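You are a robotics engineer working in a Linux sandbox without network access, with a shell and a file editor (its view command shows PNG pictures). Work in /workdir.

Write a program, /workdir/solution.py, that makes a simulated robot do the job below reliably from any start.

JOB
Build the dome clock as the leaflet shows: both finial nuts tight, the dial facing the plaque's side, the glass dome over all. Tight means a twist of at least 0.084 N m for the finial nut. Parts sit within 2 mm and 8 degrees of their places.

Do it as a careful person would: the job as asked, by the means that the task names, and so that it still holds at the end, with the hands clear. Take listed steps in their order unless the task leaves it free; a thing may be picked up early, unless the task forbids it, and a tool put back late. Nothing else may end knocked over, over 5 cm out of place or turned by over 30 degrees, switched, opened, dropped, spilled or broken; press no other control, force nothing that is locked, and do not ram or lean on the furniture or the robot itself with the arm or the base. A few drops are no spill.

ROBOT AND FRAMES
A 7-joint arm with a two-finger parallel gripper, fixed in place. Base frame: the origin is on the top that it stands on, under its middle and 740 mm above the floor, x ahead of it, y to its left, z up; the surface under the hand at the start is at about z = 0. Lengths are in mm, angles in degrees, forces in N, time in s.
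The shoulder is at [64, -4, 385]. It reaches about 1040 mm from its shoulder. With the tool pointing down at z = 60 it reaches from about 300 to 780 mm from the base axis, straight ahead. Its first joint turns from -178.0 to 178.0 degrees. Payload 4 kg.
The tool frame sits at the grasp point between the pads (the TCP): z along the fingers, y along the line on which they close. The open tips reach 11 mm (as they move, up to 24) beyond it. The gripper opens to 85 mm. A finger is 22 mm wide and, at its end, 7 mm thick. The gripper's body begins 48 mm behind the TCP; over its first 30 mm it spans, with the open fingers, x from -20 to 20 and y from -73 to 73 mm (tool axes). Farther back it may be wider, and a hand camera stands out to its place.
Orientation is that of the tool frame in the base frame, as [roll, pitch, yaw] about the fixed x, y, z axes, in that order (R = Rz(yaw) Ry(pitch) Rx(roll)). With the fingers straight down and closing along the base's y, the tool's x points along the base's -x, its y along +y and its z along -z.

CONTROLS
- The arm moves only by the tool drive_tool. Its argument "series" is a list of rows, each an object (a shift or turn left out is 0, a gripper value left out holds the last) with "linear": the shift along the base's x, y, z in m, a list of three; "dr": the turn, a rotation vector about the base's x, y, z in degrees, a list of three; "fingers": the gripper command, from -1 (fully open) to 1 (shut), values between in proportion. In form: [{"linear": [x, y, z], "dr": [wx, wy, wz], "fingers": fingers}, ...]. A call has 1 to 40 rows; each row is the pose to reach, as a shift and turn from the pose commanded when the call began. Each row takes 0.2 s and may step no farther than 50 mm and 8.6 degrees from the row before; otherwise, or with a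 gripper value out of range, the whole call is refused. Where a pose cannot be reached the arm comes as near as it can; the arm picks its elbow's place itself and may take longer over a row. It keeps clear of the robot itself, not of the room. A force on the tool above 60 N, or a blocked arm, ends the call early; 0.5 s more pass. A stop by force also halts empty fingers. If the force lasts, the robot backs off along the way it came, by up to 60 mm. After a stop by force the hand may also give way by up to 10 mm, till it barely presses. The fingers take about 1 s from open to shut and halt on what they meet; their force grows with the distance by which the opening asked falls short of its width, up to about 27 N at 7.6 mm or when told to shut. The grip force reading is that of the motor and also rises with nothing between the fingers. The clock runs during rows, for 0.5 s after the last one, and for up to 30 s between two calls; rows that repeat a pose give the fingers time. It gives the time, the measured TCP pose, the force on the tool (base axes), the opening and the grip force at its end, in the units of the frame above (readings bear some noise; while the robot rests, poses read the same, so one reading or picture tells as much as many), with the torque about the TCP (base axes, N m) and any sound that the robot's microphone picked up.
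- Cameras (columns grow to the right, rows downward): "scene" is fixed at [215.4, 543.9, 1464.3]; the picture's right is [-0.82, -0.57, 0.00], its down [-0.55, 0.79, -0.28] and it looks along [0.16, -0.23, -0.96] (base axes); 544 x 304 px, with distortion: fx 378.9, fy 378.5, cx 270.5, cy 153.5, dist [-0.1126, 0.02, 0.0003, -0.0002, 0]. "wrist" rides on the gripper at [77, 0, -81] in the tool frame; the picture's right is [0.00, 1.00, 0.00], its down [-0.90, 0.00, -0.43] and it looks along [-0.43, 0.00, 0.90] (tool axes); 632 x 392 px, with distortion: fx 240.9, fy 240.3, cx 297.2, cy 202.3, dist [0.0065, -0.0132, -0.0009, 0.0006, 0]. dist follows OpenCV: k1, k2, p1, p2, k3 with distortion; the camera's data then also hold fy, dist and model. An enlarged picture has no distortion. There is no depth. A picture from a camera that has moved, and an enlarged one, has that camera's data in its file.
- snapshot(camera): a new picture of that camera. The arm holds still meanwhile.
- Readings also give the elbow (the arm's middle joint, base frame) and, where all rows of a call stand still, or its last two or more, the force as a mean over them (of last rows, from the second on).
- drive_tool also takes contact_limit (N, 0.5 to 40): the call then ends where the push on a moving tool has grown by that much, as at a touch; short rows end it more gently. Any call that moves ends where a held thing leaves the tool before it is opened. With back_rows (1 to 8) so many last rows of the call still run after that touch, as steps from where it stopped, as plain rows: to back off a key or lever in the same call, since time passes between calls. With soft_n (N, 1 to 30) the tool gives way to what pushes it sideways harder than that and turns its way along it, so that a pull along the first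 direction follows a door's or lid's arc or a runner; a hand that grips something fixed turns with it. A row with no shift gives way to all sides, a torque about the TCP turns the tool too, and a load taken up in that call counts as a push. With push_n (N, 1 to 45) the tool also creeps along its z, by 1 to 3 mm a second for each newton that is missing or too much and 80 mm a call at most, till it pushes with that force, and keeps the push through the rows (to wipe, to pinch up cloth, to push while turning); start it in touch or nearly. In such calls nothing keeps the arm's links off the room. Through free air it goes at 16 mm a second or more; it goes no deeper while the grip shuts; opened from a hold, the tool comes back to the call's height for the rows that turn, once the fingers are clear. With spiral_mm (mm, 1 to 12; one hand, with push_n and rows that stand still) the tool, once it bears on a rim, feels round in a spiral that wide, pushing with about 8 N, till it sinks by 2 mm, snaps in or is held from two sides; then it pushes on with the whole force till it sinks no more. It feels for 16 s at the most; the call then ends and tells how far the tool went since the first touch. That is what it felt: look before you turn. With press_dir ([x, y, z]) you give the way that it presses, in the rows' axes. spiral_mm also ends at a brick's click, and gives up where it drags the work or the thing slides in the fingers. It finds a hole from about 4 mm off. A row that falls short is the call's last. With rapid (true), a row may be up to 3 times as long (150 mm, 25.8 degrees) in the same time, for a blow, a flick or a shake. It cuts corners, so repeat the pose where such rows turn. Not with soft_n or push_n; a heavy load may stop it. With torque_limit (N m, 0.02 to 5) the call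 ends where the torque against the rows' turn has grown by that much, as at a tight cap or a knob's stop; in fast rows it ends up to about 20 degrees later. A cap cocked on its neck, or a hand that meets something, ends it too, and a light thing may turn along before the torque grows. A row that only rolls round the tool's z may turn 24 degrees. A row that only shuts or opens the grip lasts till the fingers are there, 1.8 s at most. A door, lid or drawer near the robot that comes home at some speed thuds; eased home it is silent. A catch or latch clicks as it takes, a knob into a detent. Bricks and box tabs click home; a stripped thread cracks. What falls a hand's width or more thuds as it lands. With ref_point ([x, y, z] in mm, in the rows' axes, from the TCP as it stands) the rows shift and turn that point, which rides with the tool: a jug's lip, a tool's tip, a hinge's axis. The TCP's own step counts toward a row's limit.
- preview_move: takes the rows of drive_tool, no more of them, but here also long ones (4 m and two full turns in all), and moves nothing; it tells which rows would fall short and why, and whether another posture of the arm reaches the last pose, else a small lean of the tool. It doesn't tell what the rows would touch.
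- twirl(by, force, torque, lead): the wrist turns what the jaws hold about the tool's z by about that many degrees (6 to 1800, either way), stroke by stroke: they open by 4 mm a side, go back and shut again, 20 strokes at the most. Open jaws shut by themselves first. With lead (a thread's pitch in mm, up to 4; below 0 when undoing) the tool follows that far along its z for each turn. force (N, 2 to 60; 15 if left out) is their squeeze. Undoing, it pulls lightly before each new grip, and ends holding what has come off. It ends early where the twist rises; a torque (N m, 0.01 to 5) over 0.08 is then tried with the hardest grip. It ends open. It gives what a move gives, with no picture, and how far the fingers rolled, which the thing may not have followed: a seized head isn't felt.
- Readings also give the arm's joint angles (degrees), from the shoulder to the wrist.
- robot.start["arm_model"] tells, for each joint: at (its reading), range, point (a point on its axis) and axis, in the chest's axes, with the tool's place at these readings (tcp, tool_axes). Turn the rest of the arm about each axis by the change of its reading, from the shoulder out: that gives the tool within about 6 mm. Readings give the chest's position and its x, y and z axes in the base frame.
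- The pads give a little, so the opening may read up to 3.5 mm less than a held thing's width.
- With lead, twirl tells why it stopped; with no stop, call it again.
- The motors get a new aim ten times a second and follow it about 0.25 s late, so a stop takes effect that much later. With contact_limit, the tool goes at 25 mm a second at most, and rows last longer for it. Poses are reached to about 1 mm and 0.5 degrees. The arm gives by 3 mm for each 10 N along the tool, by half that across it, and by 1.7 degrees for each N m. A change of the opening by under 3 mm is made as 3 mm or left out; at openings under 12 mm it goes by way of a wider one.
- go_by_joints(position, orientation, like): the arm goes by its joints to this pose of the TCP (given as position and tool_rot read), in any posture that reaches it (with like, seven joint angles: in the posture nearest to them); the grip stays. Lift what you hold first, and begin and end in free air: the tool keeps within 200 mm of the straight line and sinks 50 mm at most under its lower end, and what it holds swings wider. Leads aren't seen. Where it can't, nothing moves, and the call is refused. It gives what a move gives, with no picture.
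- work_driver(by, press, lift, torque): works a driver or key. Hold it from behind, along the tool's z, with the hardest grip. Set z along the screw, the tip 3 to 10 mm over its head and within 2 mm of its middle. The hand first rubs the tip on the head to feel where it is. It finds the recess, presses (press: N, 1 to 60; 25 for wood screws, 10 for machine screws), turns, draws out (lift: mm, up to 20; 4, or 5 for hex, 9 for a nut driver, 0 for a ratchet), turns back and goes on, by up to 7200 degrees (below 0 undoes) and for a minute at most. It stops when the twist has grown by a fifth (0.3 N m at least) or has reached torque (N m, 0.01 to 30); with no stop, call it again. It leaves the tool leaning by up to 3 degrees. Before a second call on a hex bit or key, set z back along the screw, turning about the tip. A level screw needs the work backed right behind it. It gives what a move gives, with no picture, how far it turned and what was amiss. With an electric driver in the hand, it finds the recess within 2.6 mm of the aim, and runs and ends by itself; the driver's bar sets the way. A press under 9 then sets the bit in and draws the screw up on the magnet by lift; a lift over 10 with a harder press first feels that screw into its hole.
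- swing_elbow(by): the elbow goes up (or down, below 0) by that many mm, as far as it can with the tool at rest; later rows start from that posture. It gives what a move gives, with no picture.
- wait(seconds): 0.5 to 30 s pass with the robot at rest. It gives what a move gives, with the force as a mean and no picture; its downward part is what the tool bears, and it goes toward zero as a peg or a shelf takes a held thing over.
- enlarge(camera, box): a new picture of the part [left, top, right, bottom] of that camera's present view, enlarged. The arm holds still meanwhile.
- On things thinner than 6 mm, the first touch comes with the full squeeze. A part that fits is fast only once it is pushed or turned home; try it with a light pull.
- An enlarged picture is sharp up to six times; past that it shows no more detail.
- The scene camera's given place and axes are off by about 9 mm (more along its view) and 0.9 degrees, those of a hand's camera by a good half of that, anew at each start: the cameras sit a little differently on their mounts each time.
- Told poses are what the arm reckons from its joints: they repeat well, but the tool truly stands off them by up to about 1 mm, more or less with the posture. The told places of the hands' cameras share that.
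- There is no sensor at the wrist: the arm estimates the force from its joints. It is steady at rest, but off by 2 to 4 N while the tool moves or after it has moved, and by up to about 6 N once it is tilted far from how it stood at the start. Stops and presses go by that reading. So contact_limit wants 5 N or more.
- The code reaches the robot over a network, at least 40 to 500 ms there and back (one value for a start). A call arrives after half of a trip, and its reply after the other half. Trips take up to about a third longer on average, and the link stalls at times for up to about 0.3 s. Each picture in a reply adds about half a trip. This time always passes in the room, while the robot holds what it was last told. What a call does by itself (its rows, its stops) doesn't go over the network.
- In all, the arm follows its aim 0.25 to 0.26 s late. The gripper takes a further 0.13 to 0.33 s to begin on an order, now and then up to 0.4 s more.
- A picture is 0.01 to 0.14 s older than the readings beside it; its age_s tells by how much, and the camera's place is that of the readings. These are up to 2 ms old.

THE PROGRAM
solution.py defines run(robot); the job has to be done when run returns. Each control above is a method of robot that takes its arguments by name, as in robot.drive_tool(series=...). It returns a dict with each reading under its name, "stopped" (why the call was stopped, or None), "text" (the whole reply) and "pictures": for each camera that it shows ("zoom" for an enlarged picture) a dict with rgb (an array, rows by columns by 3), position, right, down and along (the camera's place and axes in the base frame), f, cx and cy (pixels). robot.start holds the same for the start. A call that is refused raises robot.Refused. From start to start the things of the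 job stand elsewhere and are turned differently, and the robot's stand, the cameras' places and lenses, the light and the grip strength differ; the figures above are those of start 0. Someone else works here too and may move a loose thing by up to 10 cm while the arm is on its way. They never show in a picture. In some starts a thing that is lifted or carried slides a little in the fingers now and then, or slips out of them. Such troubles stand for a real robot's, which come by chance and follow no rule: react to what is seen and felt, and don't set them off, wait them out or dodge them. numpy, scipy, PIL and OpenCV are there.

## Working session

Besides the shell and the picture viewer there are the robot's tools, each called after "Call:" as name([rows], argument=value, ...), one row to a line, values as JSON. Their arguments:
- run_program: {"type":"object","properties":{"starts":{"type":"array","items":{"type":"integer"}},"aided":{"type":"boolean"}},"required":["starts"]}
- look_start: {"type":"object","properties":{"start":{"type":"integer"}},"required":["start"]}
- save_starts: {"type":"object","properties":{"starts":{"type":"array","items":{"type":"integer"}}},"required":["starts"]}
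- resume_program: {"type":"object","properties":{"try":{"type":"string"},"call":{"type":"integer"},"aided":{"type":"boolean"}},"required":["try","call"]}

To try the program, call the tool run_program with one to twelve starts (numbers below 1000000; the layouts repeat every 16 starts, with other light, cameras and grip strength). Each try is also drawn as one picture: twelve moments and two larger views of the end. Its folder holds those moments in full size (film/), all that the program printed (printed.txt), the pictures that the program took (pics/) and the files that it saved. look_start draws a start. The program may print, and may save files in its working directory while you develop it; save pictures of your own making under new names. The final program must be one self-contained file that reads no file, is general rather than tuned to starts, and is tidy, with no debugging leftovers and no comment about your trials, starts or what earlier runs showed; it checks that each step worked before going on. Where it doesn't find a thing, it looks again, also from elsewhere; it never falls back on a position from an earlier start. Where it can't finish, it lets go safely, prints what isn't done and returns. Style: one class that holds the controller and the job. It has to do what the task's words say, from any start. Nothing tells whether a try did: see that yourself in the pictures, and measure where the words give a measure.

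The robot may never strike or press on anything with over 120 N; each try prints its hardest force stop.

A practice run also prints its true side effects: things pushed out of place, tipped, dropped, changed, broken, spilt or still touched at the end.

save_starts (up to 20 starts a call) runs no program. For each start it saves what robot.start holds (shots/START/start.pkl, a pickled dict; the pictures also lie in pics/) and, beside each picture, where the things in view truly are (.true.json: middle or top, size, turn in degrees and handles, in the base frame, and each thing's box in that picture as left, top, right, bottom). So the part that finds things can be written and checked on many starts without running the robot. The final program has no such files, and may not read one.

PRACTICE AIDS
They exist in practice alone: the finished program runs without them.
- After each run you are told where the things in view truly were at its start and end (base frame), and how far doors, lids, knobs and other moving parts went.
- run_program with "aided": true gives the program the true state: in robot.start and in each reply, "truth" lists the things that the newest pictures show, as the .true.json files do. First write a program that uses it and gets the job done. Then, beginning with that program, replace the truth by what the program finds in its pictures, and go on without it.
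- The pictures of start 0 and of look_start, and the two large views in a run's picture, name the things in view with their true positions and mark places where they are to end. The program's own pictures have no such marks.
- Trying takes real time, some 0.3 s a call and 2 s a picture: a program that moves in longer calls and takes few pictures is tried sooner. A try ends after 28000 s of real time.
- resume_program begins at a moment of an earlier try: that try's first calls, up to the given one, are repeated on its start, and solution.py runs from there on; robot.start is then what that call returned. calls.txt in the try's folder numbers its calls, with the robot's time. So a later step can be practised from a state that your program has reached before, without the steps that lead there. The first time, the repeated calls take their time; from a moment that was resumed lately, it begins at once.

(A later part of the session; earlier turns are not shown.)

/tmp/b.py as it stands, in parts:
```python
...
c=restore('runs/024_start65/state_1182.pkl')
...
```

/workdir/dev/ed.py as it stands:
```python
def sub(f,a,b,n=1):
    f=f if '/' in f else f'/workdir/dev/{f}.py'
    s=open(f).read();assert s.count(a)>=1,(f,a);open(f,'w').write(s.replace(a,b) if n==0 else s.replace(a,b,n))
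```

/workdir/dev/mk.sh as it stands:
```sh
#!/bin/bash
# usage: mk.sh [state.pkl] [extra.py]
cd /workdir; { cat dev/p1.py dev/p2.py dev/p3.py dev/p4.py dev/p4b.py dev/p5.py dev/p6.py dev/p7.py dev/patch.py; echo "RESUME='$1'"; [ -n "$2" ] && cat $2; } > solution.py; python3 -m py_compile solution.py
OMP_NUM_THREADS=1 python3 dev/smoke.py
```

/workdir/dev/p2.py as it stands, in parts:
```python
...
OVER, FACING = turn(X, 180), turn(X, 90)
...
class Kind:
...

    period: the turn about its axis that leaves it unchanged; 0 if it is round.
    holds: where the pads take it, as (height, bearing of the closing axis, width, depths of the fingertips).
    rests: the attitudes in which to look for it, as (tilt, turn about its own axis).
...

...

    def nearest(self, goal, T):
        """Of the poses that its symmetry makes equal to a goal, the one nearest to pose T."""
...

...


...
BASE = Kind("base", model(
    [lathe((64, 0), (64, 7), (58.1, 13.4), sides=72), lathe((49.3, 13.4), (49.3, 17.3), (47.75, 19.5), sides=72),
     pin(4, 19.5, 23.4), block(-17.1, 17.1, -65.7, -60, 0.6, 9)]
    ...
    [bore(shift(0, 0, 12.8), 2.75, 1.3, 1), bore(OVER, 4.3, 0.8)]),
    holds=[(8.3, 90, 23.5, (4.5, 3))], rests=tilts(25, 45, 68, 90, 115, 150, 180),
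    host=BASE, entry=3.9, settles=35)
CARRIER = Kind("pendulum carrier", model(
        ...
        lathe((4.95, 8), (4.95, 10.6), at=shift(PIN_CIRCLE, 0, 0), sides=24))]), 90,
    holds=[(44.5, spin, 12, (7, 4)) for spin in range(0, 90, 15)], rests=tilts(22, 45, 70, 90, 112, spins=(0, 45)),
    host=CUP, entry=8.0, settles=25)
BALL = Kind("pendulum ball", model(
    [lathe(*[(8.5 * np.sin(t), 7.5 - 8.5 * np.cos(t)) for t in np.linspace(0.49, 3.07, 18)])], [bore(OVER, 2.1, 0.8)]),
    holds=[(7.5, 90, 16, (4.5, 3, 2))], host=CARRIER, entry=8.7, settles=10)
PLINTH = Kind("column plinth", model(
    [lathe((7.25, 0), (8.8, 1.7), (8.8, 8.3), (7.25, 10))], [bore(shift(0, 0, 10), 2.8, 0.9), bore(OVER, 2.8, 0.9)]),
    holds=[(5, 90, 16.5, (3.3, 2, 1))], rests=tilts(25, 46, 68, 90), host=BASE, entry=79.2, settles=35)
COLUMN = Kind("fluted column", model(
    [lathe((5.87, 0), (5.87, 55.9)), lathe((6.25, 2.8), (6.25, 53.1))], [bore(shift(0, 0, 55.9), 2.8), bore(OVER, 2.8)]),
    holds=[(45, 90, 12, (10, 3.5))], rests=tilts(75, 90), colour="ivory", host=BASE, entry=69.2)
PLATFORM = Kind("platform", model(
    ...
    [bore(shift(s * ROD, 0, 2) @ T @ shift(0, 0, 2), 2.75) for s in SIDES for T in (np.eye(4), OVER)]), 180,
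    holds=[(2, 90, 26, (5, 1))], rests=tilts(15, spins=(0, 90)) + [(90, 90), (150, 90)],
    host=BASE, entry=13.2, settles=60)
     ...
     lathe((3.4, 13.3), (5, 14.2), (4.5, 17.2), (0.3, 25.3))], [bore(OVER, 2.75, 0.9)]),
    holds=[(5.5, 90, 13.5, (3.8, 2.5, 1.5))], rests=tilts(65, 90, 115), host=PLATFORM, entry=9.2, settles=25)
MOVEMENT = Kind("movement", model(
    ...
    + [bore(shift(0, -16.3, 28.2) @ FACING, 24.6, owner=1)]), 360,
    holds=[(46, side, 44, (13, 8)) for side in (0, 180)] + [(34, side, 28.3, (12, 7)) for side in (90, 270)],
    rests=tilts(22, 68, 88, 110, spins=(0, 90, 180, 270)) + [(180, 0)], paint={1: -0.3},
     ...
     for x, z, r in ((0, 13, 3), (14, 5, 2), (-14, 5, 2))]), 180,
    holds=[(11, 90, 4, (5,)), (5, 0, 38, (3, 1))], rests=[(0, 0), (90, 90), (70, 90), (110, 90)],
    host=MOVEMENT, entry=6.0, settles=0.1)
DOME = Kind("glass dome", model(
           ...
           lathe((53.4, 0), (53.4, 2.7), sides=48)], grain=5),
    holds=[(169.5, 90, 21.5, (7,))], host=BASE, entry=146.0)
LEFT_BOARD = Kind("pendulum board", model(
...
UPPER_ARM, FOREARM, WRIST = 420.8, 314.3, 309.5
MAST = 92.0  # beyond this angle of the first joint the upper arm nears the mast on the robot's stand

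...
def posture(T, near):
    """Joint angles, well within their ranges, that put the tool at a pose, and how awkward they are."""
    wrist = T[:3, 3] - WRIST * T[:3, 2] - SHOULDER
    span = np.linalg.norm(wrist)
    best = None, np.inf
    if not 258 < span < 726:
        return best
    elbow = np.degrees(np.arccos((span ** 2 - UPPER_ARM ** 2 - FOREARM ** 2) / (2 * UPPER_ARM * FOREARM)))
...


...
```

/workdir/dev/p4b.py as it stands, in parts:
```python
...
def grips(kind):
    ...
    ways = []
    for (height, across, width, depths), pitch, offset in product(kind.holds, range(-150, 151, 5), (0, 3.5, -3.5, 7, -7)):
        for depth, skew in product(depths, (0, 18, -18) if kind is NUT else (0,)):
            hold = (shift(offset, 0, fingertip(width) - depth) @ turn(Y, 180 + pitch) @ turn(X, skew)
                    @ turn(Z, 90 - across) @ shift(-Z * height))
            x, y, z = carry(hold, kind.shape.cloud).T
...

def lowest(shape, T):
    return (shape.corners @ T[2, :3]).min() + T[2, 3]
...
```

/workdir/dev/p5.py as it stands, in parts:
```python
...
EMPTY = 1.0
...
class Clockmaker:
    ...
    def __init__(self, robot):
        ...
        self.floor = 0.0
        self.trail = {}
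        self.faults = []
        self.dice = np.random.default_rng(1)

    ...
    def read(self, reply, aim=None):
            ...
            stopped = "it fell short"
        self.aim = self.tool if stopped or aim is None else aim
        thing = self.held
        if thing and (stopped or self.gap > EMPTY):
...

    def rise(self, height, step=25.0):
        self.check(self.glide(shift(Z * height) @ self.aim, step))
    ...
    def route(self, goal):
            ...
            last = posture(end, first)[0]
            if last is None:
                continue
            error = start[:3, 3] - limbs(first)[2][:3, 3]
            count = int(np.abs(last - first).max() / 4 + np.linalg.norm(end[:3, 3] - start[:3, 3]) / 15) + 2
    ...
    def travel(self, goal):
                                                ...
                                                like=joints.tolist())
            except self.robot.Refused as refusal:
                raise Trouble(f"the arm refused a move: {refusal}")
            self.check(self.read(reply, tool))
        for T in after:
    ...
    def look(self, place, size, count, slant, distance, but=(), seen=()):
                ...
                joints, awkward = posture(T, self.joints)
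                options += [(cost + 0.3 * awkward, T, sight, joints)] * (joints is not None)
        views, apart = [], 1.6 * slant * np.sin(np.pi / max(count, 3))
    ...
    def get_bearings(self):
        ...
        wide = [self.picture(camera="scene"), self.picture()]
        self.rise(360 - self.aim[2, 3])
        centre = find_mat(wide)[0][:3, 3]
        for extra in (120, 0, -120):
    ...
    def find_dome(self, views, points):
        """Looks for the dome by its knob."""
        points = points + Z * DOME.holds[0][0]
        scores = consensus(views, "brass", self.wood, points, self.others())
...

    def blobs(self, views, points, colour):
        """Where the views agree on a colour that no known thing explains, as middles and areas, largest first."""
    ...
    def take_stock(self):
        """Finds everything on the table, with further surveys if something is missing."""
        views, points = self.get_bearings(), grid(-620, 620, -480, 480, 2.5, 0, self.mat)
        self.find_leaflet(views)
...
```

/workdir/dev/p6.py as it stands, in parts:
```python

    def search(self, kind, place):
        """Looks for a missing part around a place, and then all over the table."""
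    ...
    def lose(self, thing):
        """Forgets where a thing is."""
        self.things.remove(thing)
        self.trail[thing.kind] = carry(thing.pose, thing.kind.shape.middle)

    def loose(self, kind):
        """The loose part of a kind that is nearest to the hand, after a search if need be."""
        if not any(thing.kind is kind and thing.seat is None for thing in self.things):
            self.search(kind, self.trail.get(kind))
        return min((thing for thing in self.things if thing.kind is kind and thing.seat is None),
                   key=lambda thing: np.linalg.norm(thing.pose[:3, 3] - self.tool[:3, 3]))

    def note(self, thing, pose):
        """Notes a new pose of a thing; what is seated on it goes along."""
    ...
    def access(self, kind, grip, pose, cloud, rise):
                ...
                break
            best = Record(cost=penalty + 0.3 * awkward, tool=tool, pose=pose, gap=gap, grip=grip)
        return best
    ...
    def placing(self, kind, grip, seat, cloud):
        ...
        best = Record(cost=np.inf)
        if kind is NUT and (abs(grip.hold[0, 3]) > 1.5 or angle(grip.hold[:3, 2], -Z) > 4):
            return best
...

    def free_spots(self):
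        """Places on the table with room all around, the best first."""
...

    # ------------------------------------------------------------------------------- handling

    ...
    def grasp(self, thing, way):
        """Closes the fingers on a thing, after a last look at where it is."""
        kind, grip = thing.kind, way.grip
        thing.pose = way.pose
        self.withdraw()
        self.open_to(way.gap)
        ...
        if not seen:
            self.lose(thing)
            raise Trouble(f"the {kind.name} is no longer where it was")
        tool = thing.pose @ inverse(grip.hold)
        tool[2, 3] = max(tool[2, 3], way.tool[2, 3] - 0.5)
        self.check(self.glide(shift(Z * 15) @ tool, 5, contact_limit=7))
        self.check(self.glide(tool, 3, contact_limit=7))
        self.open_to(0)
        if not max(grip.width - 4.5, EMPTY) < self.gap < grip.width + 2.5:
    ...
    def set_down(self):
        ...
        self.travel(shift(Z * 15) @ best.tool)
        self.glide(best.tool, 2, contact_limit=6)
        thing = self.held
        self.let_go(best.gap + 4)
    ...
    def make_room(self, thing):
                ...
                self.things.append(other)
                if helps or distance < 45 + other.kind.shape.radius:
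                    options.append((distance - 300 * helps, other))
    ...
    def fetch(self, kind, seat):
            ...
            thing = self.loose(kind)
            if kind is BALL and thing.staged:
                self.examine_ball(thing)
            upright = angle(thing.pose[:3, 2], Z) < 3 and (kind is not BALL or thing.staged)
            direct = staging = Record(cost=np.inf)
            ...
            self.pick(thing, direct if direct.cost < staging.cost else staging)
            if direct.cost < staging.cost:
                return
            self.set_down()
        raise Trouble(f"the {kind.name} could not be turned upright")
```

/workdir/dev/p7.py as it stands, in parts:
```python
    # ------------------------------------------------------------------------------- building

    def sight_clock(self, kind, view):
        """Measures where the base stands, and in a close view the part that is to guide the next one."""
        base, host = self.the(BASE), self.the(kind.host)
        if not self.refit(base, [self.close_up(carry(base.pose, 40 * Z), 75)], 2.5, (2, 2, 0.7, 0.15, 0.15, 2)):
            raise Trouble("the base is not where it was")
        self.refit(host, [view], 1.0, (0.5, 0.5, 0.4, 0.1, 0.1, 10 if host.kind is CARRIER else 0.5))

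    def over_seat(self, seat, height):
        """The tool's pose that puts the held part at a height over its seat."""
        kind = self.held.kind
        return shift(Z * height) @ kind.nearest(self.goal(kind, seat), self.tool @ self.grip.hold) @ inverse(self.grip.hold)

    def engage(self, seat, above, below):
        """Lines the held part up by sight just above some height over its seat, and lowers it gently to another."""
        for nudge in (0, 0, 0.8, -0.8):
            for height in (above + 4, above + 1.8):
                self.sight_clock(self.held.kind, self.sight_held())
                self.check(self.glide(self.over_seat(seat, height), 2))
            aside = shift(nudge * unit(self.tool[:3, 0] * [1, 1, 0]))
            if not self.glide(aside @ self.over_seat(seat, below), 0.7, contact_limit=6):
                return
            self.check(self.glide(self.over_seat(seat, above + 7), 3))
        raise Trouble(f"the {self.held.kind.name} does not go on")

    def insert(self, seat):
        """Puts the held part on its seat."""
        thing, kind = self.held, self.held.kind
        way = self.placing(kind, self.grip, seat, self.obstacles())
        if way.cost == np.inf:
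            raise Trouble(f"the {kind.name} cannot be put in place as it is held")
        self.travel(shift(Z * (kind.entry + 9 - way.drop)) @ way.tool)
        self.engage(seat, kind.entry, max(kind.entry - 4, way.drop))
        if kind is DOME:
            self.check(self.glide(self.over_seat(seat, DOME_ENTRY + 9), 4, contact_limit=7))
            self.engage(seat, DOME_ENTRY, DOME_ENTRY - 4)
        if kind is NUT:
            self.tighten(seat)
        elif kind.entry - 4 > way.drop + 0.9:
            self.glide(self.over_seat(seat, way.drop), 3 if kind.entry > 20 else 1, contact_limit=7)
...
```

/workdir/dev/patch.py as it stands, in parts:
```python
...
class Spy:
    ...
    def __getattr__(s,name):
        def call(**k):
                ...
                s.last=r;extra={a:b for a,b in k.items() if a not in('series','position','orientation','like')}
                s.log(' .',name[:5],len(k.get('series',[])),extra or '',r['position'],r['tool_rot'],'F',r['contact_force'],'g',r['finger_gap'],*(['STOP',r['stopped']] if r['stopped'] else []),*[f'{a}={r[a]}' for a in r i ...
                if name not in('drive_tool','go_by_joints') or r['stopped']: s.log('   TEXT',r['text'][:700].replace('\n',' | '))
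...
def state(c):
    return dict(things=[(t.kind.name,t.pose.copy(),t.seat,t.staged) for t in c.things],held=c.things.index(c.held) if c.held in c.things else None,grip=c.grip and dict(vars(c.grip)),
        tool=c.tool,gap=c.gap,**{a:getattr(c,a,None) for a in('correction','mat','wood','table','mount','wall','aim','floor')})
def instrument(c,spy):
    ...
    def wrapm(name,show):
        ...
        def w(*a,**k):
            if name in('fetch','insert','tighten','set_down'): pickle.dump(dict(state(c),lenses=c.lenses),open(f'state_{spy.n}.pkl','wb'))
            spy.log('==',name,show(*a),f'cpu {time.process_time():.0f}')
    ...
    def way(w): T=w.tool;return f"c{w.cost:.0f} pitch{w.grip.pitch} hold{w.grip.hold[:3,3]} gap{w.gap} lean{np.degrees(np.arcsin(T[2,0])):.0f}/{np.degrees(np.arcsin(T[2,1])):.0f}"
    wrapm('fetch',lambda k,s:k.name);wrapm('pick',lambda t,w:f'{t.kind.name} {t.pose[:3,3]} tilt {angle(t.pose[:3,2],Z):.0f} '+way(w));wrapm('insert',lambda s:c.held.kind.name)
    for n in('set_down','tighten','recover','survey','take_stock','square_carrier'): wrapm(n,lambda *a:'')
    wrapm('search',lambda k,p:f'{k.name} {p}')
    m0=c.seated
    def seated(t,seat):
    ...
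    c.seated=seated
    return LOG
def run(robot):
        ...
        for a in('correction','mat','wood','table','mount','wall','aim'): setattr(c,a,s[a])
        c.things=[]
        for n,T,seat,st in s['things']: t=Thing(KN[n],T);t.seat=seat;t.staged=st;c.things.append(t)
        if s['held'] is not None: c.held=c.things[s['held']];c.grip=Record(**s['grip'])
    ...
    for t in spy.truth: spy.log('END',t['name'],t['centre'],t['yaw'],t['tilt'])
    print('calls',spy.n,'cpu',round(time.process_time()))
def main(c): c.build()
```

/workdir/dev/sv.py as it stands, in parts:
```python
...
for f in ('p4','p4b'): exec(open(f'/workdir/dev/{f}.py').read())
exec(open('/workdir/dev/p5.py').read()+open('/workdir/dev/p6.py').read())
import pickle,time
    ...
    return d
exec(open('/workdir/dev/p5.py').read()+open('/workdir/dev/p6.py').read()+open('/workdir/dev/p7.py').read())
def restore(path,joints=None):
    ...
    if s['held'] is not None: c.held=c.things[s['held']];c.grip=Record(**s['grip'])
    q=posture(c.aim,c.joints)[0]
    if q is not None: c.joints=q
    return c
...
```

```bash
cd /workdir && cat > /tmp/c.py <<'E'
exec(open('dev/sv.py').read())
L=fits('024_start65');e=[x for x in L if x['who']=='recognise' and x['kind']=='movement'][0]
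V=mkviews(e)
import inspect;print(inspect.signature(draw),inspect.signature(sheet))
sheet([draw(v,MOVEMENT.shape,e['pose']) for v in V]+[v.rgb for v in V],3) 
from collections import Counter
print(Counter((g.width,) for g in grips(MOVEMENT)))
print(sorted({(g.width,g.pitch) for g in grips(MOVEMENT) if g.width<40}))
E
OMP_NUM_THREADS=1 python3 /tmp/c.py; grep -n 'def draw\|def sheet' -A8 dev/dv.py | head -40
```

```text
(view, items, scale=1, gamma=1.3, crop=None, count=500, blockers=()) (ims, n, out='/workdir/pics/t.png')
11:def draw(view,items,scale=1,gamma=1.3,crop=None,count=500,blockers=()):
12-    im=(255*(view.rgb[:,:,::-1]/255.)**(1/gamma)).astype('u1');im=cv2.resize(im,None,fx=scale,fy=scale,interpolation=cv2.INTER_CUBIC);allp=[]
13-    for shape,T in items:
14-        p,_,_=outline(shape,T,view,blockers,count)
15-        px=(project(view,carry(T,p))[0]+.5)*scale-.5;allp+=list(px)
16-        for u in px: cv2.circle(im,(int(u[0]*16),int(u[1]*16)),10,(255,0,200),-1,cv2.LINE_AA,4)
17-    if crop and allp:
18-        c=(np.min(allp,0)+np.max(allp,0))/2;im=cv2.getRectSubPix(im,crop,tuple(map(float,c)))
19-    cv2.putText(im,getattr(view,'name',''),(3,12),0,.4,(255,255,0),1)
--
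21:def sheet(ims,n,out='/workdir/pics/t.png'):
22-    h=max(i.shape[0] for i in ims);w=max(i.shape[1] for i in ims)
23-    ims=[cv2.copyMakeBorder(i,0,h-i.shape[0],0,w-i.shape[1],0) for i in ims]
24-    while len(ims)%n: ims.append(ims[0]*0)
25-    cv2.imwrite(out,np.vstack([np.hstack(ims[i:i+n]) for i in range(0,len(ims),n)]))
26-def ba(files,verbose=False):
27-    V=[load(f) for f in files];sift=cv2.SIFT_create(1200,contrastThreshold=0.01,enable_precise_upscale=True);K=[]
28-    for v in V:
29-        k,d=sift.detectAndCompute(cv2.cvtColor(v.rgb,cv2.COLOR_RGB2GRAY),None);K.append((np.array([p.pt for p in k]),d))Traceback (most recent call last):
  File "/tmp/c.py", line 5, in <module>
    sheet([draw(v,MOVEMENT.shape,e['pose']) for v in V]+[v.rgb for v in V],3)
           ~~~~^^^^^^^^^^^^^^^^^^^^^^^^^^^^
  File "<string>", line 12, in draw
cv2.error: OpenCV(4.12.0) :-1: error: (-5:Bad argument) in function 'resize'
> Overload resolution failed:
>  - Argument 'fx' can not be treated as a double
>  - Argument 'fx' can not be treated as a double
```

```bash
cd /workdir && sed -i 's/^sheet.*/sheet([draw(v,[(MOVEMENT.shape,e["pose"])],0.7) for v in V],3)/' /tmp/c.py && OMP_NUM_THREADS=1 python3 /tmp/c.py
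```

```text
(view, items, scale=1, gamma=1.3, crop=None, count=500, blockers=()) (ims, n, out='/workdir/pics/t.png')
Counter({(44.0,): 686})
[]
```

View /workdir/pics/t.png

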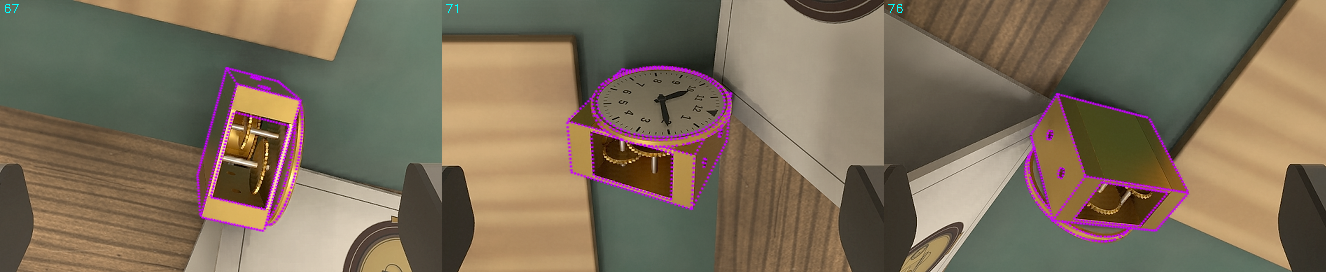

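```bash
cd /workdir && cat > /tmp/c.py <<'E'
exec(open('dev/sv.py').read())
L=fits('024_start65');e=[x for x in L if x['who']=='recognise' and x['n']==1026][0]
V=mkviews(e);print(e['spots'],[t for t in e['truth'] if 'crest' in t['name']])
sheet([draw(v,[(CREST.shape,e["pose"])],0.7) for v in V],3)
E
OMP_NUM_THREADS=1 python3 /tmp/c.py; sed -n 1046,1066p runs/024_start65/log.txt | cut -c1-150
```

```text
[array([ 360., -140.,    0.])] [{'name': 'dial crest', 'centre': [347.0, -164.0, 13.0], 'size': [38.0, 4.0, 26.0], 'yaw': 60.0, 'tilt': 0, 'foot_top_z': [0.0, 26.0]}]
[1005] == set_down  cpu 216
[1006]  . drive 3  [283.6, 76.3, 75.5] [-179.9, 20.1, 45.6] F [1.7, -1.2, -1.7] g 4.2
[1007]  . go_by 0  [312.9, 14.4, 61.9] [151.1, 14.0, -14.0] F [2.1, -1.0, -1.2] g 4.2
[1008]  . go_by 0  [340.7, -52.6, 61.5] [140.2, -20.5, -56.2] F [2.8, -1.0, -1.2] g 4.2
[1009]  . go_by 0  [370.1, -122.3, 74.6] [-179.9, -57.9, -119.8] F [3.8, -0.6, -0.2] g 4.2
[1010]  . drive 4  [370.0, -122.5, 45.2] [180.0, -57.9, -119.7] F [3.1, -1.2, -0.8] g 4.2
[1011]  . drive 10 {'contact_limit': 6} [370.2, -122.5, 30.5] [180.0, -57.9, -119.7] F [2.3, -0.2, -0.1] g 4.2
[1012]   NEWPOS dial crest [ 347. -164.   13.] tilt 1 nearest old 246 tool [ 370. -122.   30.]
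[1012]  . drive 1  [370.3, -122.6, 30.5] [-180.0, -57.9, -120.2] F [2.4, -0.9, -0.2] g 16.7
[1013]  . drive 8  [370.5, -122.0, 55.5] [180.0, -57.8, -120.3] F [3.8, -0.7, -1.6] g 16.7
[1014]  . drive 3  [370.3, -122.0, 70.3] [-180.0, -57.9, -120.2] F [4.1, -1.9, -1.8] g 16.7
[1015]  . drive 1  [370.3, -122.0, 70.1] [-180.0, -57.9, -120.2] F [4.1, -1.8, -1.7] g 85.1
[1016]  . go_by 0  [314.5, -140.3, 108.5] [-180.0, 0.0, -179.9] F [0.4, 0.1, 0.2] g 85.1
[1017]  . drive 3  [314.5, -140.2, 108.3] [-180.0, 0.0, -179.8] F [0.4, 0.0, 0.2] g 85.1
[1019]  . go_by 0  [344.1, -162.8, 107.5] [179.8, 0.0, -125.6] F [0.5, -0.5, 0.3] g 85.1
[1020]  . go_by 0  [372.0, -184.8, 108.3] [-180.0, 0.1, -75.1] F [-1.0, -0.7, 0.5] g 85.1
[1021]  . drive 3  [372.0, -184.7, 108.3] [-180.0, 0.1, -75.1] F [-1.0, -0.6, 0.5] g 85.1
[1023]  . go_by 0  [387.4, -152.4, 108.5] [179.8, 0.1, -24.6] F [-0.3, -1.8, 1.2] g 85.1
[1024]  . go_by 0  [400.1, -117.0, 108.0] [-179.9, 0.1, 29.9] F [0.7, -0.4, 0.6] g 85.1
[1025]  . drive 3  [400.0, -117.0, 107.9] [-179.9, 0.1, 29.9] F [0.8, -0.5, 0.6] g 85.1
[1026]   recognise [1018, 1022, 1026] crest [ 352.52 -154.01   11.79] tilt 180 share 0.14
```

View /workdir/pics/t.png

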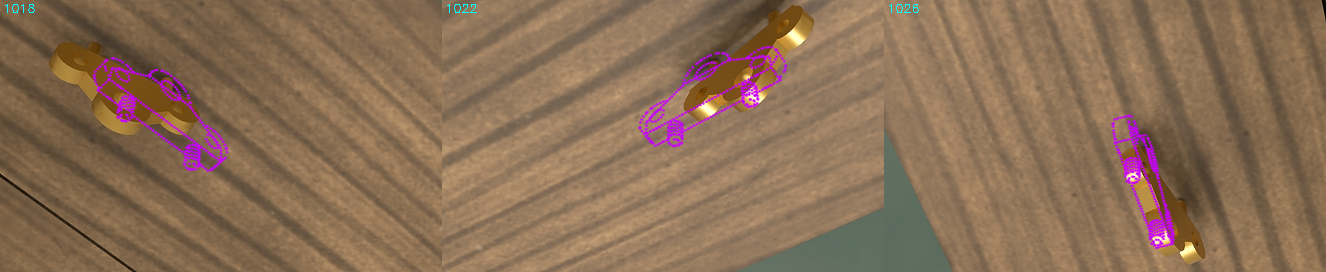

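```bash
cd /workdir && rm -rf dev_backup3 && mkdir dev_backup3 && cp dev/*.py dev/*.sh dev_backup3/ && cat dev/ed.py dev/smoke.py && cat > /tmp/e.py <<'E'
import sys;sys.path.insert(0,'/workdir/dev')
from ed import sub
import re
# holds given by a point
s=open('/workdir/dev/p2.py').read()
for a,b in [("holds=[(8.3, 90","holds=[(8.3 * Z, 90"),("holds=[(44.5, spin","holds=[(44.5 * Z, spin"),("holds=[(7.5, 90","holds=[(7.5 * Z, 90"),
 ("holds=[(5, 90","holds=[(5 * Z, 90"),("holds=[(45, 90","holds=[(45 * Z, 90"),("holds=[(2, 90","holds=[(2 * Z, 90"),("holds=[(5.5, 90","holds=[(5.5 * Z, 90"),
 ("    holds=[(46, side, 44, (13, 8)) for side in (0, 180)] + [(34, side, 28.3, (12, 7)) for side in (90, 270)],",
  "    holds=[(46 * Z, side, 44, (13, 8)) for side in (0, 180)]\n    + [(30 * Z - 2.15 * Y, side, 28.3, (7, 1)) for side in (90, 270)],"),
 ("holds=[(11, 90, 4, (5,)), (5, 0, 38, (3, 1))]","holds=[(11 * Z, 90, 4, (5,)), (5 * Z, 0, 38, (3, 1))]"),("settles=0.1","settles=10"),
 ("holds=[(169.5, 90","holds=[(169.5 * Z, 90"),("as (height, bearing of","as (point, bearing of"),
 ("MAST = 92.0","MAST = 86.0"),
 ("    if not 258 < span < 726:\n","    if span > 726 or np.linalg.norm(np.maximum(wrist, [-np.inf, -np.inf, 0])) < 262:\n"),
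 ('''    """Joint angles, well within their ranges, that put the tool at a pose, and how awkward they are."""''',
  '''    """Joint angles, well within their ranges, that put the tool at a pose, and how awkward they are.

    There are none for a pose from which the wrist could not rise past the shoulder.
    """'''),
 ]:
    assert s.count(a)==1,a
    s=s.replace(a,b)
open('/workdir/dev/p2.py','w').write(s)
sub('p4b',"for (height, across, width, depths), pitch","for (point, across, width, depths), pitch")
sub('p4b',"shift(-Z * height))","shift(-point))")
sub('p5',"points = points + Z * DOME.holds[0][0]","points = points + DOME.holds[0][0]")
E
python3 /tmp/e.py
```

```text
def sub(f,a,b,n=1):
    f=f if '/' in f else f'/workdir/dev/{f}.py'
    s=open(f).read();assert s.count(a)>=1,(f,a);open(f,'w').write(s.replace(a,b) if n==0 else s.replace(a,b,n))
import ast,builtins,pickle,runpy,sys,types
src=open('/workdir/solution.py').read();G=runpy.run_path('/workdir/solution.py');tree=ast.parse(src)
r=types.SimpleNamespace(start=pickle.load(open('/workdir/shots/0/start.pkl','rb')));c=G['Clockmaker'](r)
import symtable
def walk(t):
    for s in t.get_symbols():
        if t.get_name()!="top" and s.is_global() and s.is_referenced() and s.get_name() not in G and not hasattr(builtins,s.get_name()): print('undefined',s.get_name(),'in',t.get_name())
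    for ch in t.get_children(): walk(ch)
walk(symtable.symtable(src,'s','exec'))
cls=[n for n in tree.body if isinstance(n,ast.ClassDef) and n.name=='Clockmaker'][0]
at=[n for n in ast.walk(cls) if isinstance(n,ast.Attribute) and isinstance(n.value,ast.Name) and n.value.id=='self']
st={n.attr for n in at if isinstance(n.ctx,ast.Store)}
for a in {n.attr for n in at}-st:
    if not hasattr(c,a): print('no attribute',a)
```

```bash
cd /workdir && cat > /tmp/e.py <<'E'
import sys;sys.path.insert(0,'/workdir/dev')
from ed import sub
sub('p5','''        self.trail = {}
        self.faults = []
''','''        self.lost, self.shunned = [], []
''')
sub('p5','''        self.aim = self.tool if stopped or aim is None else aim
''','''        if stopped and aim is not None:
            self.shunned.append(aim)
        self.aim = self.tool if stopped or aim is None else aim
''')
sub('p5','''    def rise(self, height, step=25.0):''','''    def lower(self, goal, step):
        """Glides until the tool touches something. The force reading is rough, so a touch has to be felt twice."""
        return self.glide(goal, step, contact_limit=7) and self.glide(goal, step, contact_limit=7)

    def misgivings(self, T):
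        """A cost for a pose of the tool that is like those which it has failed to get to."""
        return 40 * sum(np.linalg.norm((T - U)[:2, 3]) < 30 and np.abs(T - U)[:3, :3].max() < 0.3 for U in self.shunned)

    def rise(self, height, step=25.0):''')
sub('p5','''            if last is None:
                continue
''','''            if last is None or before and posture(start, first)[0] is None:
                continue
''')
sub('p5','''            except self.robot.Refused as refusal:
''','''            except self.robot.Refused as refusal:
                self.shunned.append(goal)
''')
sub('p5',"options += [(cost + 0.3 * awkward, T,","options += [(cost + 0.3 * awkward + self.misgivings(T), T,")
sub('p5','''        self.rise(360 - self.aim[2, 3])
''','''        away = shift(SHOULDER) @ turn(Z, min(MAST - 15 - self.joints[0], 0)) @ shift(-SHOULDER)
        self.glide(shift(Z * (360 - self.aim[2, 3])) @ away @ self.aim)
''')
sub('p5','''    def blobs(self''','''    def find_clock(self):
        """Finds the base again after it has been moved, with all that is on it."""
        base, clock = self.the(BASE), self.clock()
        self.floor = 40 + max(-lowest(thing.kind.shape, OVER @ thing.pose) for thing in clock)
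        views = self.look(base.pose[:3, 3], 190, 4, 22, 450, but=self.things)
        self.floor = 0.0
        rest = [thing for thing in self.things if thing not in clock]
        self.things = list(rest)
        self.find_base(views, grid(-200, 200, -200, 200, 2.5, 0, base.pose))
        found, self.things = self.clock(), rest + clock
        if found:
            self.note(base, found[0].pose)

    def blobs(self''')
sub('p5','''        views, points = self.get_bearings(), grid(''','''        del self.things[1:]
        views, points = self.get_bearings(), grid(''')
s=open('/workdir/dev/p6.py').read()
a=s.index("    def search(self");b=s.index("    def note(self")
s=s[:a]+'''    def search(self):
        """Looks for the missing parts around the places where something was lost, and then all over the table."""
        self.withdraw()
        self.open_to(85)
        while self.lost:
            place = self.lost.pop() * [1, 1, 0]
            self.floor = 190.0 if DOME in self.missing() else LOOSE_TOP
            views = self.look(place, 150, 4, 22, 400, but=self.things)
            self.scan(views, grid(-170, 170, -170, 170, 2.5, 0, shift(place)))
        if self.missing():
            self.scan(self.survey(), grid(-620, 620, -480, 480, 2.5, 0, self.mat))

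    def lose(self, thing):
        """Forgets where a thing is, but not where to begin the search for it."""
        self.things.remove(thing)
        self.lost.append(carry(thing.pose, thing.kind.shape.middle))

    def loose(self, kind):
        """The loose part of a kind that is nearest to the hand, after a search if need be."""
        if not any(thing.kind is kind and thing.seat is None for thing in self.things):
            self.search()
        for thing in sorted(self.things, key=lambda thing: np.linalg.norm(thing.pose[:3, 3] - self.tool[:3, 3])):
            if thing.kind is kind and thing.seat is None:
                return thing
        raise Trouble(f"no {kind.name} was found")

'''+s[b:]
open('/workdir/dev/p6.py','w').write(s)
sub('p6',"cost=penalty + 0.3 * awkward, tool","cost=penalty + 0.3 * awkward + self.misgivings(tool), tool")
s=open('/workdir/dev/p6.py').read()
a=s.index("    def free_spots(self");b=s.index("    # ------------------------------------------------------------------------------- handling")
s=s[:a]+'''    def hindrance(self, points, but=()):
        """How much the hand would be hindered in handling a part from all sides at each of some places on the table."""
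        out, cloud = np.linalg.norm((points - SHOULDER)[:, :2], axis=1), self.obstacles(but)[::4]
        space = (cdist(points[:, :2], cloud[:, :2]) - 0.7 * np.minimum(cloud[:, 2], 150)).min(axis=1)
        awkward = 0.25 * np.abs(out - 450) + 0.8 * np.maximum(bearing((points - SHOULDER).T) - 55, 0)
        return np.where(self.over_table(points, -70) & (out > 330) & (out < 640), awkward + np.maximum(90 - space, 0), np.inf)

    def free_spots(self):
        """Places on the table with room all around, the best first."""
        points = grid(-100, 700, -600, 700, 20).reshape(-1, 3)
        return points[np.argsort(self.hindrance(points) + 10 * self.dice.random(len(points)))]

'''+s[b:]
open('/workdir/dev/p6.py','w').write(s)
sub('p6','''        self.check(self.glide(shift(Z * 15) @ tool, 5, contact_limit=7))
        self.check(self.glide(tool, 3, contact_limit=7))
''','''        self.check(self.lower(shift(Z * 15) @ tool, 5))
        self.check(self.lower(tool, 3))
''')
sub('p6','''        self.glide(best.tool, 2, contact_limit=6)
''','''        if self.lower(best.tool, 2) and self.tool[2, 3] > best.tool[2, 3] + 6:
            raise Trouble(f"something is in the way of the {kind.name}")
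''')
sub('p6','''            self.lose(thing)
            self.floor = kind.shape.radius
            thing = self.identify(best.spot, [kind], 8 + 1.3 * kind.shape.radius)
            self.floor = 0.0
        if thing:
            thing.staged = True
''','''            self.things.remove(thing)
            self.floor = kind.shape.radius
            thing = self.identify(best.spot, [kind], 8 + 1.3 * kind.shape.radius)
            self.floor = 0.0
        if thing:
            thing.staged = True
        else:
            self.lost.append(best.spot)
            self.search()
''')
sub('p6',"if helps or distance < 45 + other.kind.shape.radius:","if helps or distance < 45 + other.kind.shape.radius and not other.staged:")
sub('p6','''            if kind is BALL and thing.staged:
                self.examine_ball(thing)
''','''            if kind is BALL and (thing.staged or self.hindrance(thing.pose[None, :3, 3], [thing])[0] < 35):
                thing.staged = True
                self.examine_ball(thing)
''')
sub('p6',"        if kind is NUT and (abs(grip.hold[0, 3]) > 1.5 or angle(grip.hold[:3, 2], -Z) > 4):","        if kind is NUT and not coaxial(grip):")
sub('p4b','''def lowest(shape''','''def coaxial(grip):
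    """Whether a grip holds a thing so that the wrist turns it about its own axis."""
    return abs(grip.hold[0, 3]) < 1.5 and angle(grip.hold[:3, 2], -Z) < 4


def lowest(shape''')
open('/workdir/dev/p7.py','w').write('''
    # ------------------------------------------------------------------------------- building

    def sight_base(self):
        """Measures where the base stands."""
        base = self.the(BASE)
        if not self.refit(base, [self.close_up(carry(base.pose, 40 * Z), 75)], 2.5, (2, 2, 0.7, 0.15, 0.15, 2)):
            self.find_clock()
            raise Trouble("the base is not where it was")

    def over_seat(self, seat, height):
        """The tool's pose that puts the held part at a height over its seat."""
        kind = self.held.kind
        return shift(Z * height) @ kind.nearest(self.goal(kind, seat), self.tool @ self.grip.hold) @ inverse(self.grip.hold)

    def engage(self, seat, above, below):
        """Lines the held part up by sight just above some height over its seat, and lowers it gently to another."""
        host = self.the(self.held.kind.host)
        for nudge in (0, 0, 0.8, -0.8):
            for height in (above + 4, above + 1.8):
                view = self.sight_held()
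                self.sight_base()
                self.refit(host, [view], 1.0, (0.5, 0.5, 0.4, 0.1, 0.1, 10 if host.kind is CARRIER else 0.5))
                self.check(self.glide(self.over_seat(seat, height), 2))
            aside = shift(nudge * unit(self.tool[:3, 0] * [1, 1, 0]))
            if not self.glide(aside @ self.over_seat(seat, below), 0.7, contact_limit=6):
                return
            self.check(self.glide(self.over_seat(seat, above + 7), 3))
        raise Trouble(f"the {self.held.kind.name} does not go on")

    def insert(self, seat):
        """Puts the held part on its seat. A nut stays in the fingers, on the end of its rod."""
        kind = self.held.kind
        way = self.placing(kind, self.grip, seat, self.obstacles())
        if way.cost == np.inf:
            raise Trouble(f"the {kind.name} cannot be put in place as it is held")
        above = shift(Z * (kind.entry + 9 - way.drop)) @ way.tool
        sunk = -lowest(BASE.shape, OVER) - lowest(kind.shape, above @ self.grip.hold)
        if sunk > 0 and self.reach(shift(Z * (sunk + 15)) @ above):
            self.sight_base()
        self.travel(above)
        self.engage(seat, kind.entry, max(kind.entry - 4, way.drop))
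        if kind is DOME:
            self.check(self.lower(self.over_seat(seat, DOME_ENTRY + 9), 4))
            self.engage(seat, DOME_ENTRY, DOME_ENTRY - 4)
        if kind is not NUT:
            if kind.entry - 4 > way.drop + 0.9:
                self.lower(self.over_seat(seat, way.drop), 3 if kind.entry > 20 else 1)
            self.let_go(way.gap)

    def sits(self, thing, seat):
        """Whether a part is known to be on a seat."""
        goal = thing.kind.nearest(self.goal(thing.kind, seat), thing.pose)
        off = carry(thing.pose, thing.kind.shape.middle) - carry(goal, thing.kind.shape.middle)
        return np.linalg.norm(off) < 1.8 and np.linalg.norm(twist(goal, thing.pose)) < 6

    def confirm(self, thing, seat):
        """Looks whether a part is on its seat, from several sides if there is doubt, and notes where it is."""
        kind = thing.kind
        goal = kind.nearest(self.goal(kind, seat), thing.pose)
        middle, size = carry(goal, kind.shape.middle), kind.shape.radius + 10
        views = [self.close_up(middle, size)]
        for reach, slack in ((1.5, (0.5, 0.5, 3, 2, 2, 5)), (4, (3, 3, 8, 10, 10, 10))):
            thing.pose = goal
            seen = self.refit(thing, views, reach, slack)
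            if seen and self.sits(thing, seat):
                thing.seat = inverse(self.goal(kind, np.eye(4))) @ goal
                return
            if len(views) == 1:
                views += self.look(middle, size, 3, 55, 140 + size, but=[thing], seen=views)
        if not seen:
            self.lose(thing)
        raise Trouble(f"the {kind.name} is not on its seat")

    def tighten(self, nut, seat):
        """Screws a nut down until it no longer yields to the tightening torque."""
        if not self.held:
            self.grasp(nut, self.choose_grip(nut, lambda grip: 0 if coaxial(grip) else np.inf, lambda grip, cloud: 0))
        hold, self.held, self.grip = self.grip.hold, None, None
        for _ in range(10):
            reply = self.robot.twirl(by=1200, force=20, torque=TORQUE, lead=PITCH)
            stopped, rolled, goal = self.read(reply), reply["fingers rolled"], self.goal(NUT, seat)
            nut.pose = shift(Z * max(nut.pose[2, 3] - goal[2, 3] - PITCH * rolled / 360, 0)) @ goal
            if self.gap <= EMPTY or not self.refit(nut, [self.close_up(carry(nut.pose, 8 * Z), 22)], 4, (0.3, 0.3, 5, 1, 1, 0)):
                self.lose(nut)
                raise Trouble("the finial nut is not on its rod")
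            if "torque asked" in (stopped or "") and rolled < 20:
                return self.let_go(self.gap)
            self.lower(shift(Z) @ NUT.nearest(nut.pose, self.tool @ hold) @ inverse(hold), 2)
        raise Trouble("the finial nut does not get tight")

    def square_carrier(self):
        """Turns the carrier back to its place, since it turns freely as the balls go on."""
        base, carrier = self.the(BASE), self.the(CARRIER)
        for _ in range(4):
            views = self.look(carry(base.pose, 35 * Z), 70, 2, 20, 230, but=self.clock())
            if not (self.refit(base, views, 2.5, (2, 2, 0.7, 0.15, 0.15, 2))
                    and self.refit(carrier, views, 2.5, (0.5, 0.5, 0.5, 0.5, 0.5, 15))):
                self.find_clock()
                raise Trouble("the pendulum carrier is not seen in its cup")
            if abs(wrap(bearing((inverse(base.pose) @ carrier.pose)[:3, 0]), 90)) < 1.5:
                return
            way = self.choose_grip(carrier, lambda grip: abs(grip.pitch), lambda grip, cloud: 0)
            self.grasp(carrier, way)
            axis, before = shift(carrier.pose[:3, 3]), carrier.pose
            error = wrap(bearing((inverse(base.pose) @ carrier.pose)[:3, 0]), 90)
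            self.glide(axis @ turn(Z, -error) @ inverse(axis) @ self.aim)
            after, carrier.pose = carrier.pose, before
            self.note(carrier, after)
            self.let_go(way.gap)

    def assemble(self, kind, seat):
        """Takes a step of the leaflet and checks it. After a mishap the part may be on its seat, or its rod, already."""
        if kind in (PLINTH, PLATFORM) and not any(thing.kind is kind for thing in self.clock()):
            self.square_carrier()
        seats = [shift(Z * height) @ seat for height in np.arange(kind.entry if kind is NUT else 1)]
        for thing in self.things:
            if thing.kind is kind and thing.seat is None and any(self.sits(thing, place) for place in seats):
                break
        else:
            thing = self.fetch(kind, seat)
            self.insert(seat)
        if kind is NUT:
            self.tighten(thing, seat)
        self.confirm(thing, seat)

    def recover(self):
        """Gets the hand clear and empty after a mishap, and finds what was lost in it."""
        self.floor = 0.0
        self.withdraw()
        if self.held:
            self.set_down()
        if self.lost:
            self.search()

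    def retire(self):
        """Leaves the hand empty and well clear of everything."""
        self.recover()
        self.glide(shift(Z * 60) @ self.aim)

    def attempt(self, step, *arguments):
        """Tries a step several times, and tells whether it has worked."""
        for failures in range(8):
            try:
                if failures:
                    self.recover()
                step(*arguments)
                return True
            except (Trouble, self.robot.Refused) as trouble:
                print(f"A mishap: {trouble}.")
        return False

    def build(self):
        """Takes the steps of the leaflet in turn, and tells which of them are left undone."""
        steps = list(STEPS)
        if self.attempt(self.take_stock):
            while steps and self.attempt(self.assemble, *steps[0]):
                steps.pop(0)
        self.attempt(self.retire)
        print("Not fitted: " + ", ".join(kind.name for kind, _ in steps) + "." if steps else "The clock is built.")
''')
sub('p6','''            if direct.cost < staging.cost:
                return
''','''            if direct.cost < staging.cost:
                return thing
''')
sub('p6','''        kind, grip = thing.kind, way.grip
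        thing.pose = way.pose
''','''        if way.cost == np.inf:
            raise Trouble(f"the hand cannot get at the {thing.kind.name}")
        kind, grip, thing.pose = thing.kind, way.grip, way.pose
''')
# dev patch
sub('patch',"s.log(' .',name[:5],len(k.get('series',[])),extra or '',r['position'],r['tool_rot'],'F',r['contact_force'],'g',r['finger_gap'],","s.log(' .',name[:5],len(k.get('series',[])),extra or '',r['position'],r['tool_rot'],'F',r['contact_force'],'g',r['finger_gap'],'q',[round(x) for x in r['joint angles']],'t',r['clock'],")
sub('patch',"if name in('fetch','insert','tighten','set_down')","if name in('assemble','insert','tighten','set_down','search','examine_ball')")
sub('patch',"wrapm('fetch',lambda k,s:k.name);","wrapm('assemble',lambda k,s:k.name);")
sub('patch',"'take_stock','square_carrier'):","'take_stock','square_carrier','search','examine_ball','find_clock','make_room'):")
sub('patch',"    wrapm('search',lambda k,p:f'{k.name} {p}')\n","")
s=open('/workdir/dev/patch.py').read()
a=s.index("    m0=c.seated");b=s.index("    return LOG")
s=s[:a]+'''    m0=c.confirm
    def confirm(t,seat):
        try: m0(t,seat)
        finally: g=t.kind.nearest(c.goal(t.kind,seat),t.pose);spy.log('  SEATED',t.kind.name,t.seat is not None,carry(t.pose,t.kind.shape.middle)-carry(g,t.kind.shape.middle),twist(g,t.pose))
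    c.confirm=confirm
'''+s[b:]
s=s.replace("'wall','aim','floor')","'wall','aim','floor','lost','joints')").replace("def main(c): c.build()",'''def main(c):
    if not RESUME: return c.build()
    steps=STEPS[len(c.clock())-1:]
    if c.held or c.lost: c.attempt(c.recover)
    while steps and c.attempt(c.assemble,*steps[0]): steps.pop(0)
    c.attempt(c.retire);print('left',len(steps))''')
s=s.replace("        c.things=[]\n","        c.things=[];c.lost=s.get('lost') or []\n")
s=s.replace("print('calls',spy.n,","print('calls',spy.n,")
open('/workdir/dev/patch.py','w').write(s)
sub('sv',"    q=posture(c.aim,c.joints)[0]\n    if q is not None: c.joints=q","    q=s.get('joints')\n    if q is None: q=posture(c.aim,c.joints)[0]\n    if q is not None: c.joints=q")
E
python3 /tmp/e.py && bash dev/mk.sh && OMP_NUM_THREADS=1 python3 /tmp/b.py | awk '!s[$0]++' | tail -32; cat dev/t23.py
```

```text
28.3 -140 own False lean [72. -0.] True
28.3 -135 own False lean [67. -0.] True
28.3 -130 own False lean [62. -0.] True
28.3 -125 own False lean [57. -0.] True
28.3 -120 own False lean [52. -0.] True
28.3 -115 own False lean [47. -0.] True
28.3 -110 own False lean [42. -0.] True
28.3 -105 own False lean [37. -0.] True
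28.3 -100 own False lean [32. -0.] True
28.3 -95 own False lean [27. -0.] True
28.3 -90 own False lean [22. -0.] True
28.3 -85 own False lean [17. -0.] True
28.3 -80 own False lean [12. -0.] True
28.3 -75 own False lean [ 7. -0.] True
28.3 55 own False lean [13.  0.] True
28.3 60 own False lean [8. 0.] True
28.3 65 own False lean [3. 0.] True
28.3 70 own False lean [-2.  0.] True
28.3 75 own False lean [-7.  0.] True
28.3 80 own False lean [-12.   0.] True
28.3 85 own False lean [-17.   0.] True
28.3 90 own False lean [-22.   0.] True
28.3 95 own False lean [-27.   0.] True
28.3 100 own False lean [-32.   0.] True
28.3 105 own False lean [-37.   0.] True
28.3 110 own False lean [-42.   0.] True
28.3 115 own False lean [-47.   0.] True
(44.0, 'floor') 188
(28.3, ('stand', 'leaflet', 'base'), False) 134
(28.3, (), False) 253
(28.3, ('leaflet',), False) 112
(28.3, 'floor') 81
exec(open('/workdir/dev/sv.py').read())
def offc(s):
    class R: pass
    r=R();r.start=pickle.load(open(f'/workdir/shots/{s%16}/start.pkl','rb'));c=Clockmaker(r);d=stock(s)
    c.mat,c.wood,c.correction,c.table=d.mat,d.wood,d.E,d.table;c.things=[Thing(KN[n],T) for n,T in d.things];c.table=np.array([[-700,-390],[550,300.]]);c.mat=c.mat@turn(Z,180*(c.mat[:3,1]@c.mat[:3,3]<0));c.wall=365
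    for t in c.things:
        if t.kind is BASE: t.seat=np.eye(4)
    return c
def desc(w):
    if w.cost==np.inf: return 'NONE'
    T=w.tool;return f"c{w.cost:.0f} p{w.grip.pitch} x{w.grip.hold[0,3]:.0f} w{w.grip.width} g{w.gap} lean{np.degrees(np.arcsin(T[2,0])):.0f}/{np.degrees(np.arcsin(T[2,1])):.0f}"
for s in map(int,sys.argv[1:]):
    c=offc(s);print(s,c.free_spots()[:2,:2].tolist())
    for kind,seat in STEPS:
        t=c.loose(kind);t0=time.time();tilt=angle(t.pose[:3,2],Z);o=f"{kind.name[-8:]:8s} t{tilt:.0f} "
        if tilt>3 and kind is not CARRIER or kind is BALL:
            w=c.choose_grip(t,lambda g:releases(kind,g)[0].min(),lambda g,cl:0);o+='stage '+desc(w)
            if w.cost<np.inf: cs,h=releases(kind,w.grip);i=cs.argmin();o+=f" rel{LEANS[i]} c{cs[i]:.0f} | "
            t.pose=shift(c.free_spots()[0])
        w=c.choose_grip(t,lambda g:0.4*abs(g.pitch),lambda g,cl:c.placing(kind,g,seat,cl).cost);o+='direct '+desc(w)
        if w.cost<np.inf:
            p=c.placing(kind,w.grip,seat,c.obstacles(but=[t]));b=[x for x in c.things if x.kind is BASE][0].pose
            o+=f" place c{p.cost:.0f} drop{p.drop} g{p.gap} cam{bearing((inverse(b)@p.tool)[:3,0]):.0f}"
        t.pose=c.goal(kind,seat);t.seat=seat
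        if 'NONE' in o or kind in(NUT,DOME,MOVEMENT) or tilt>3: print('  ',o,f'{time.time()-t0:.1f}s')
```

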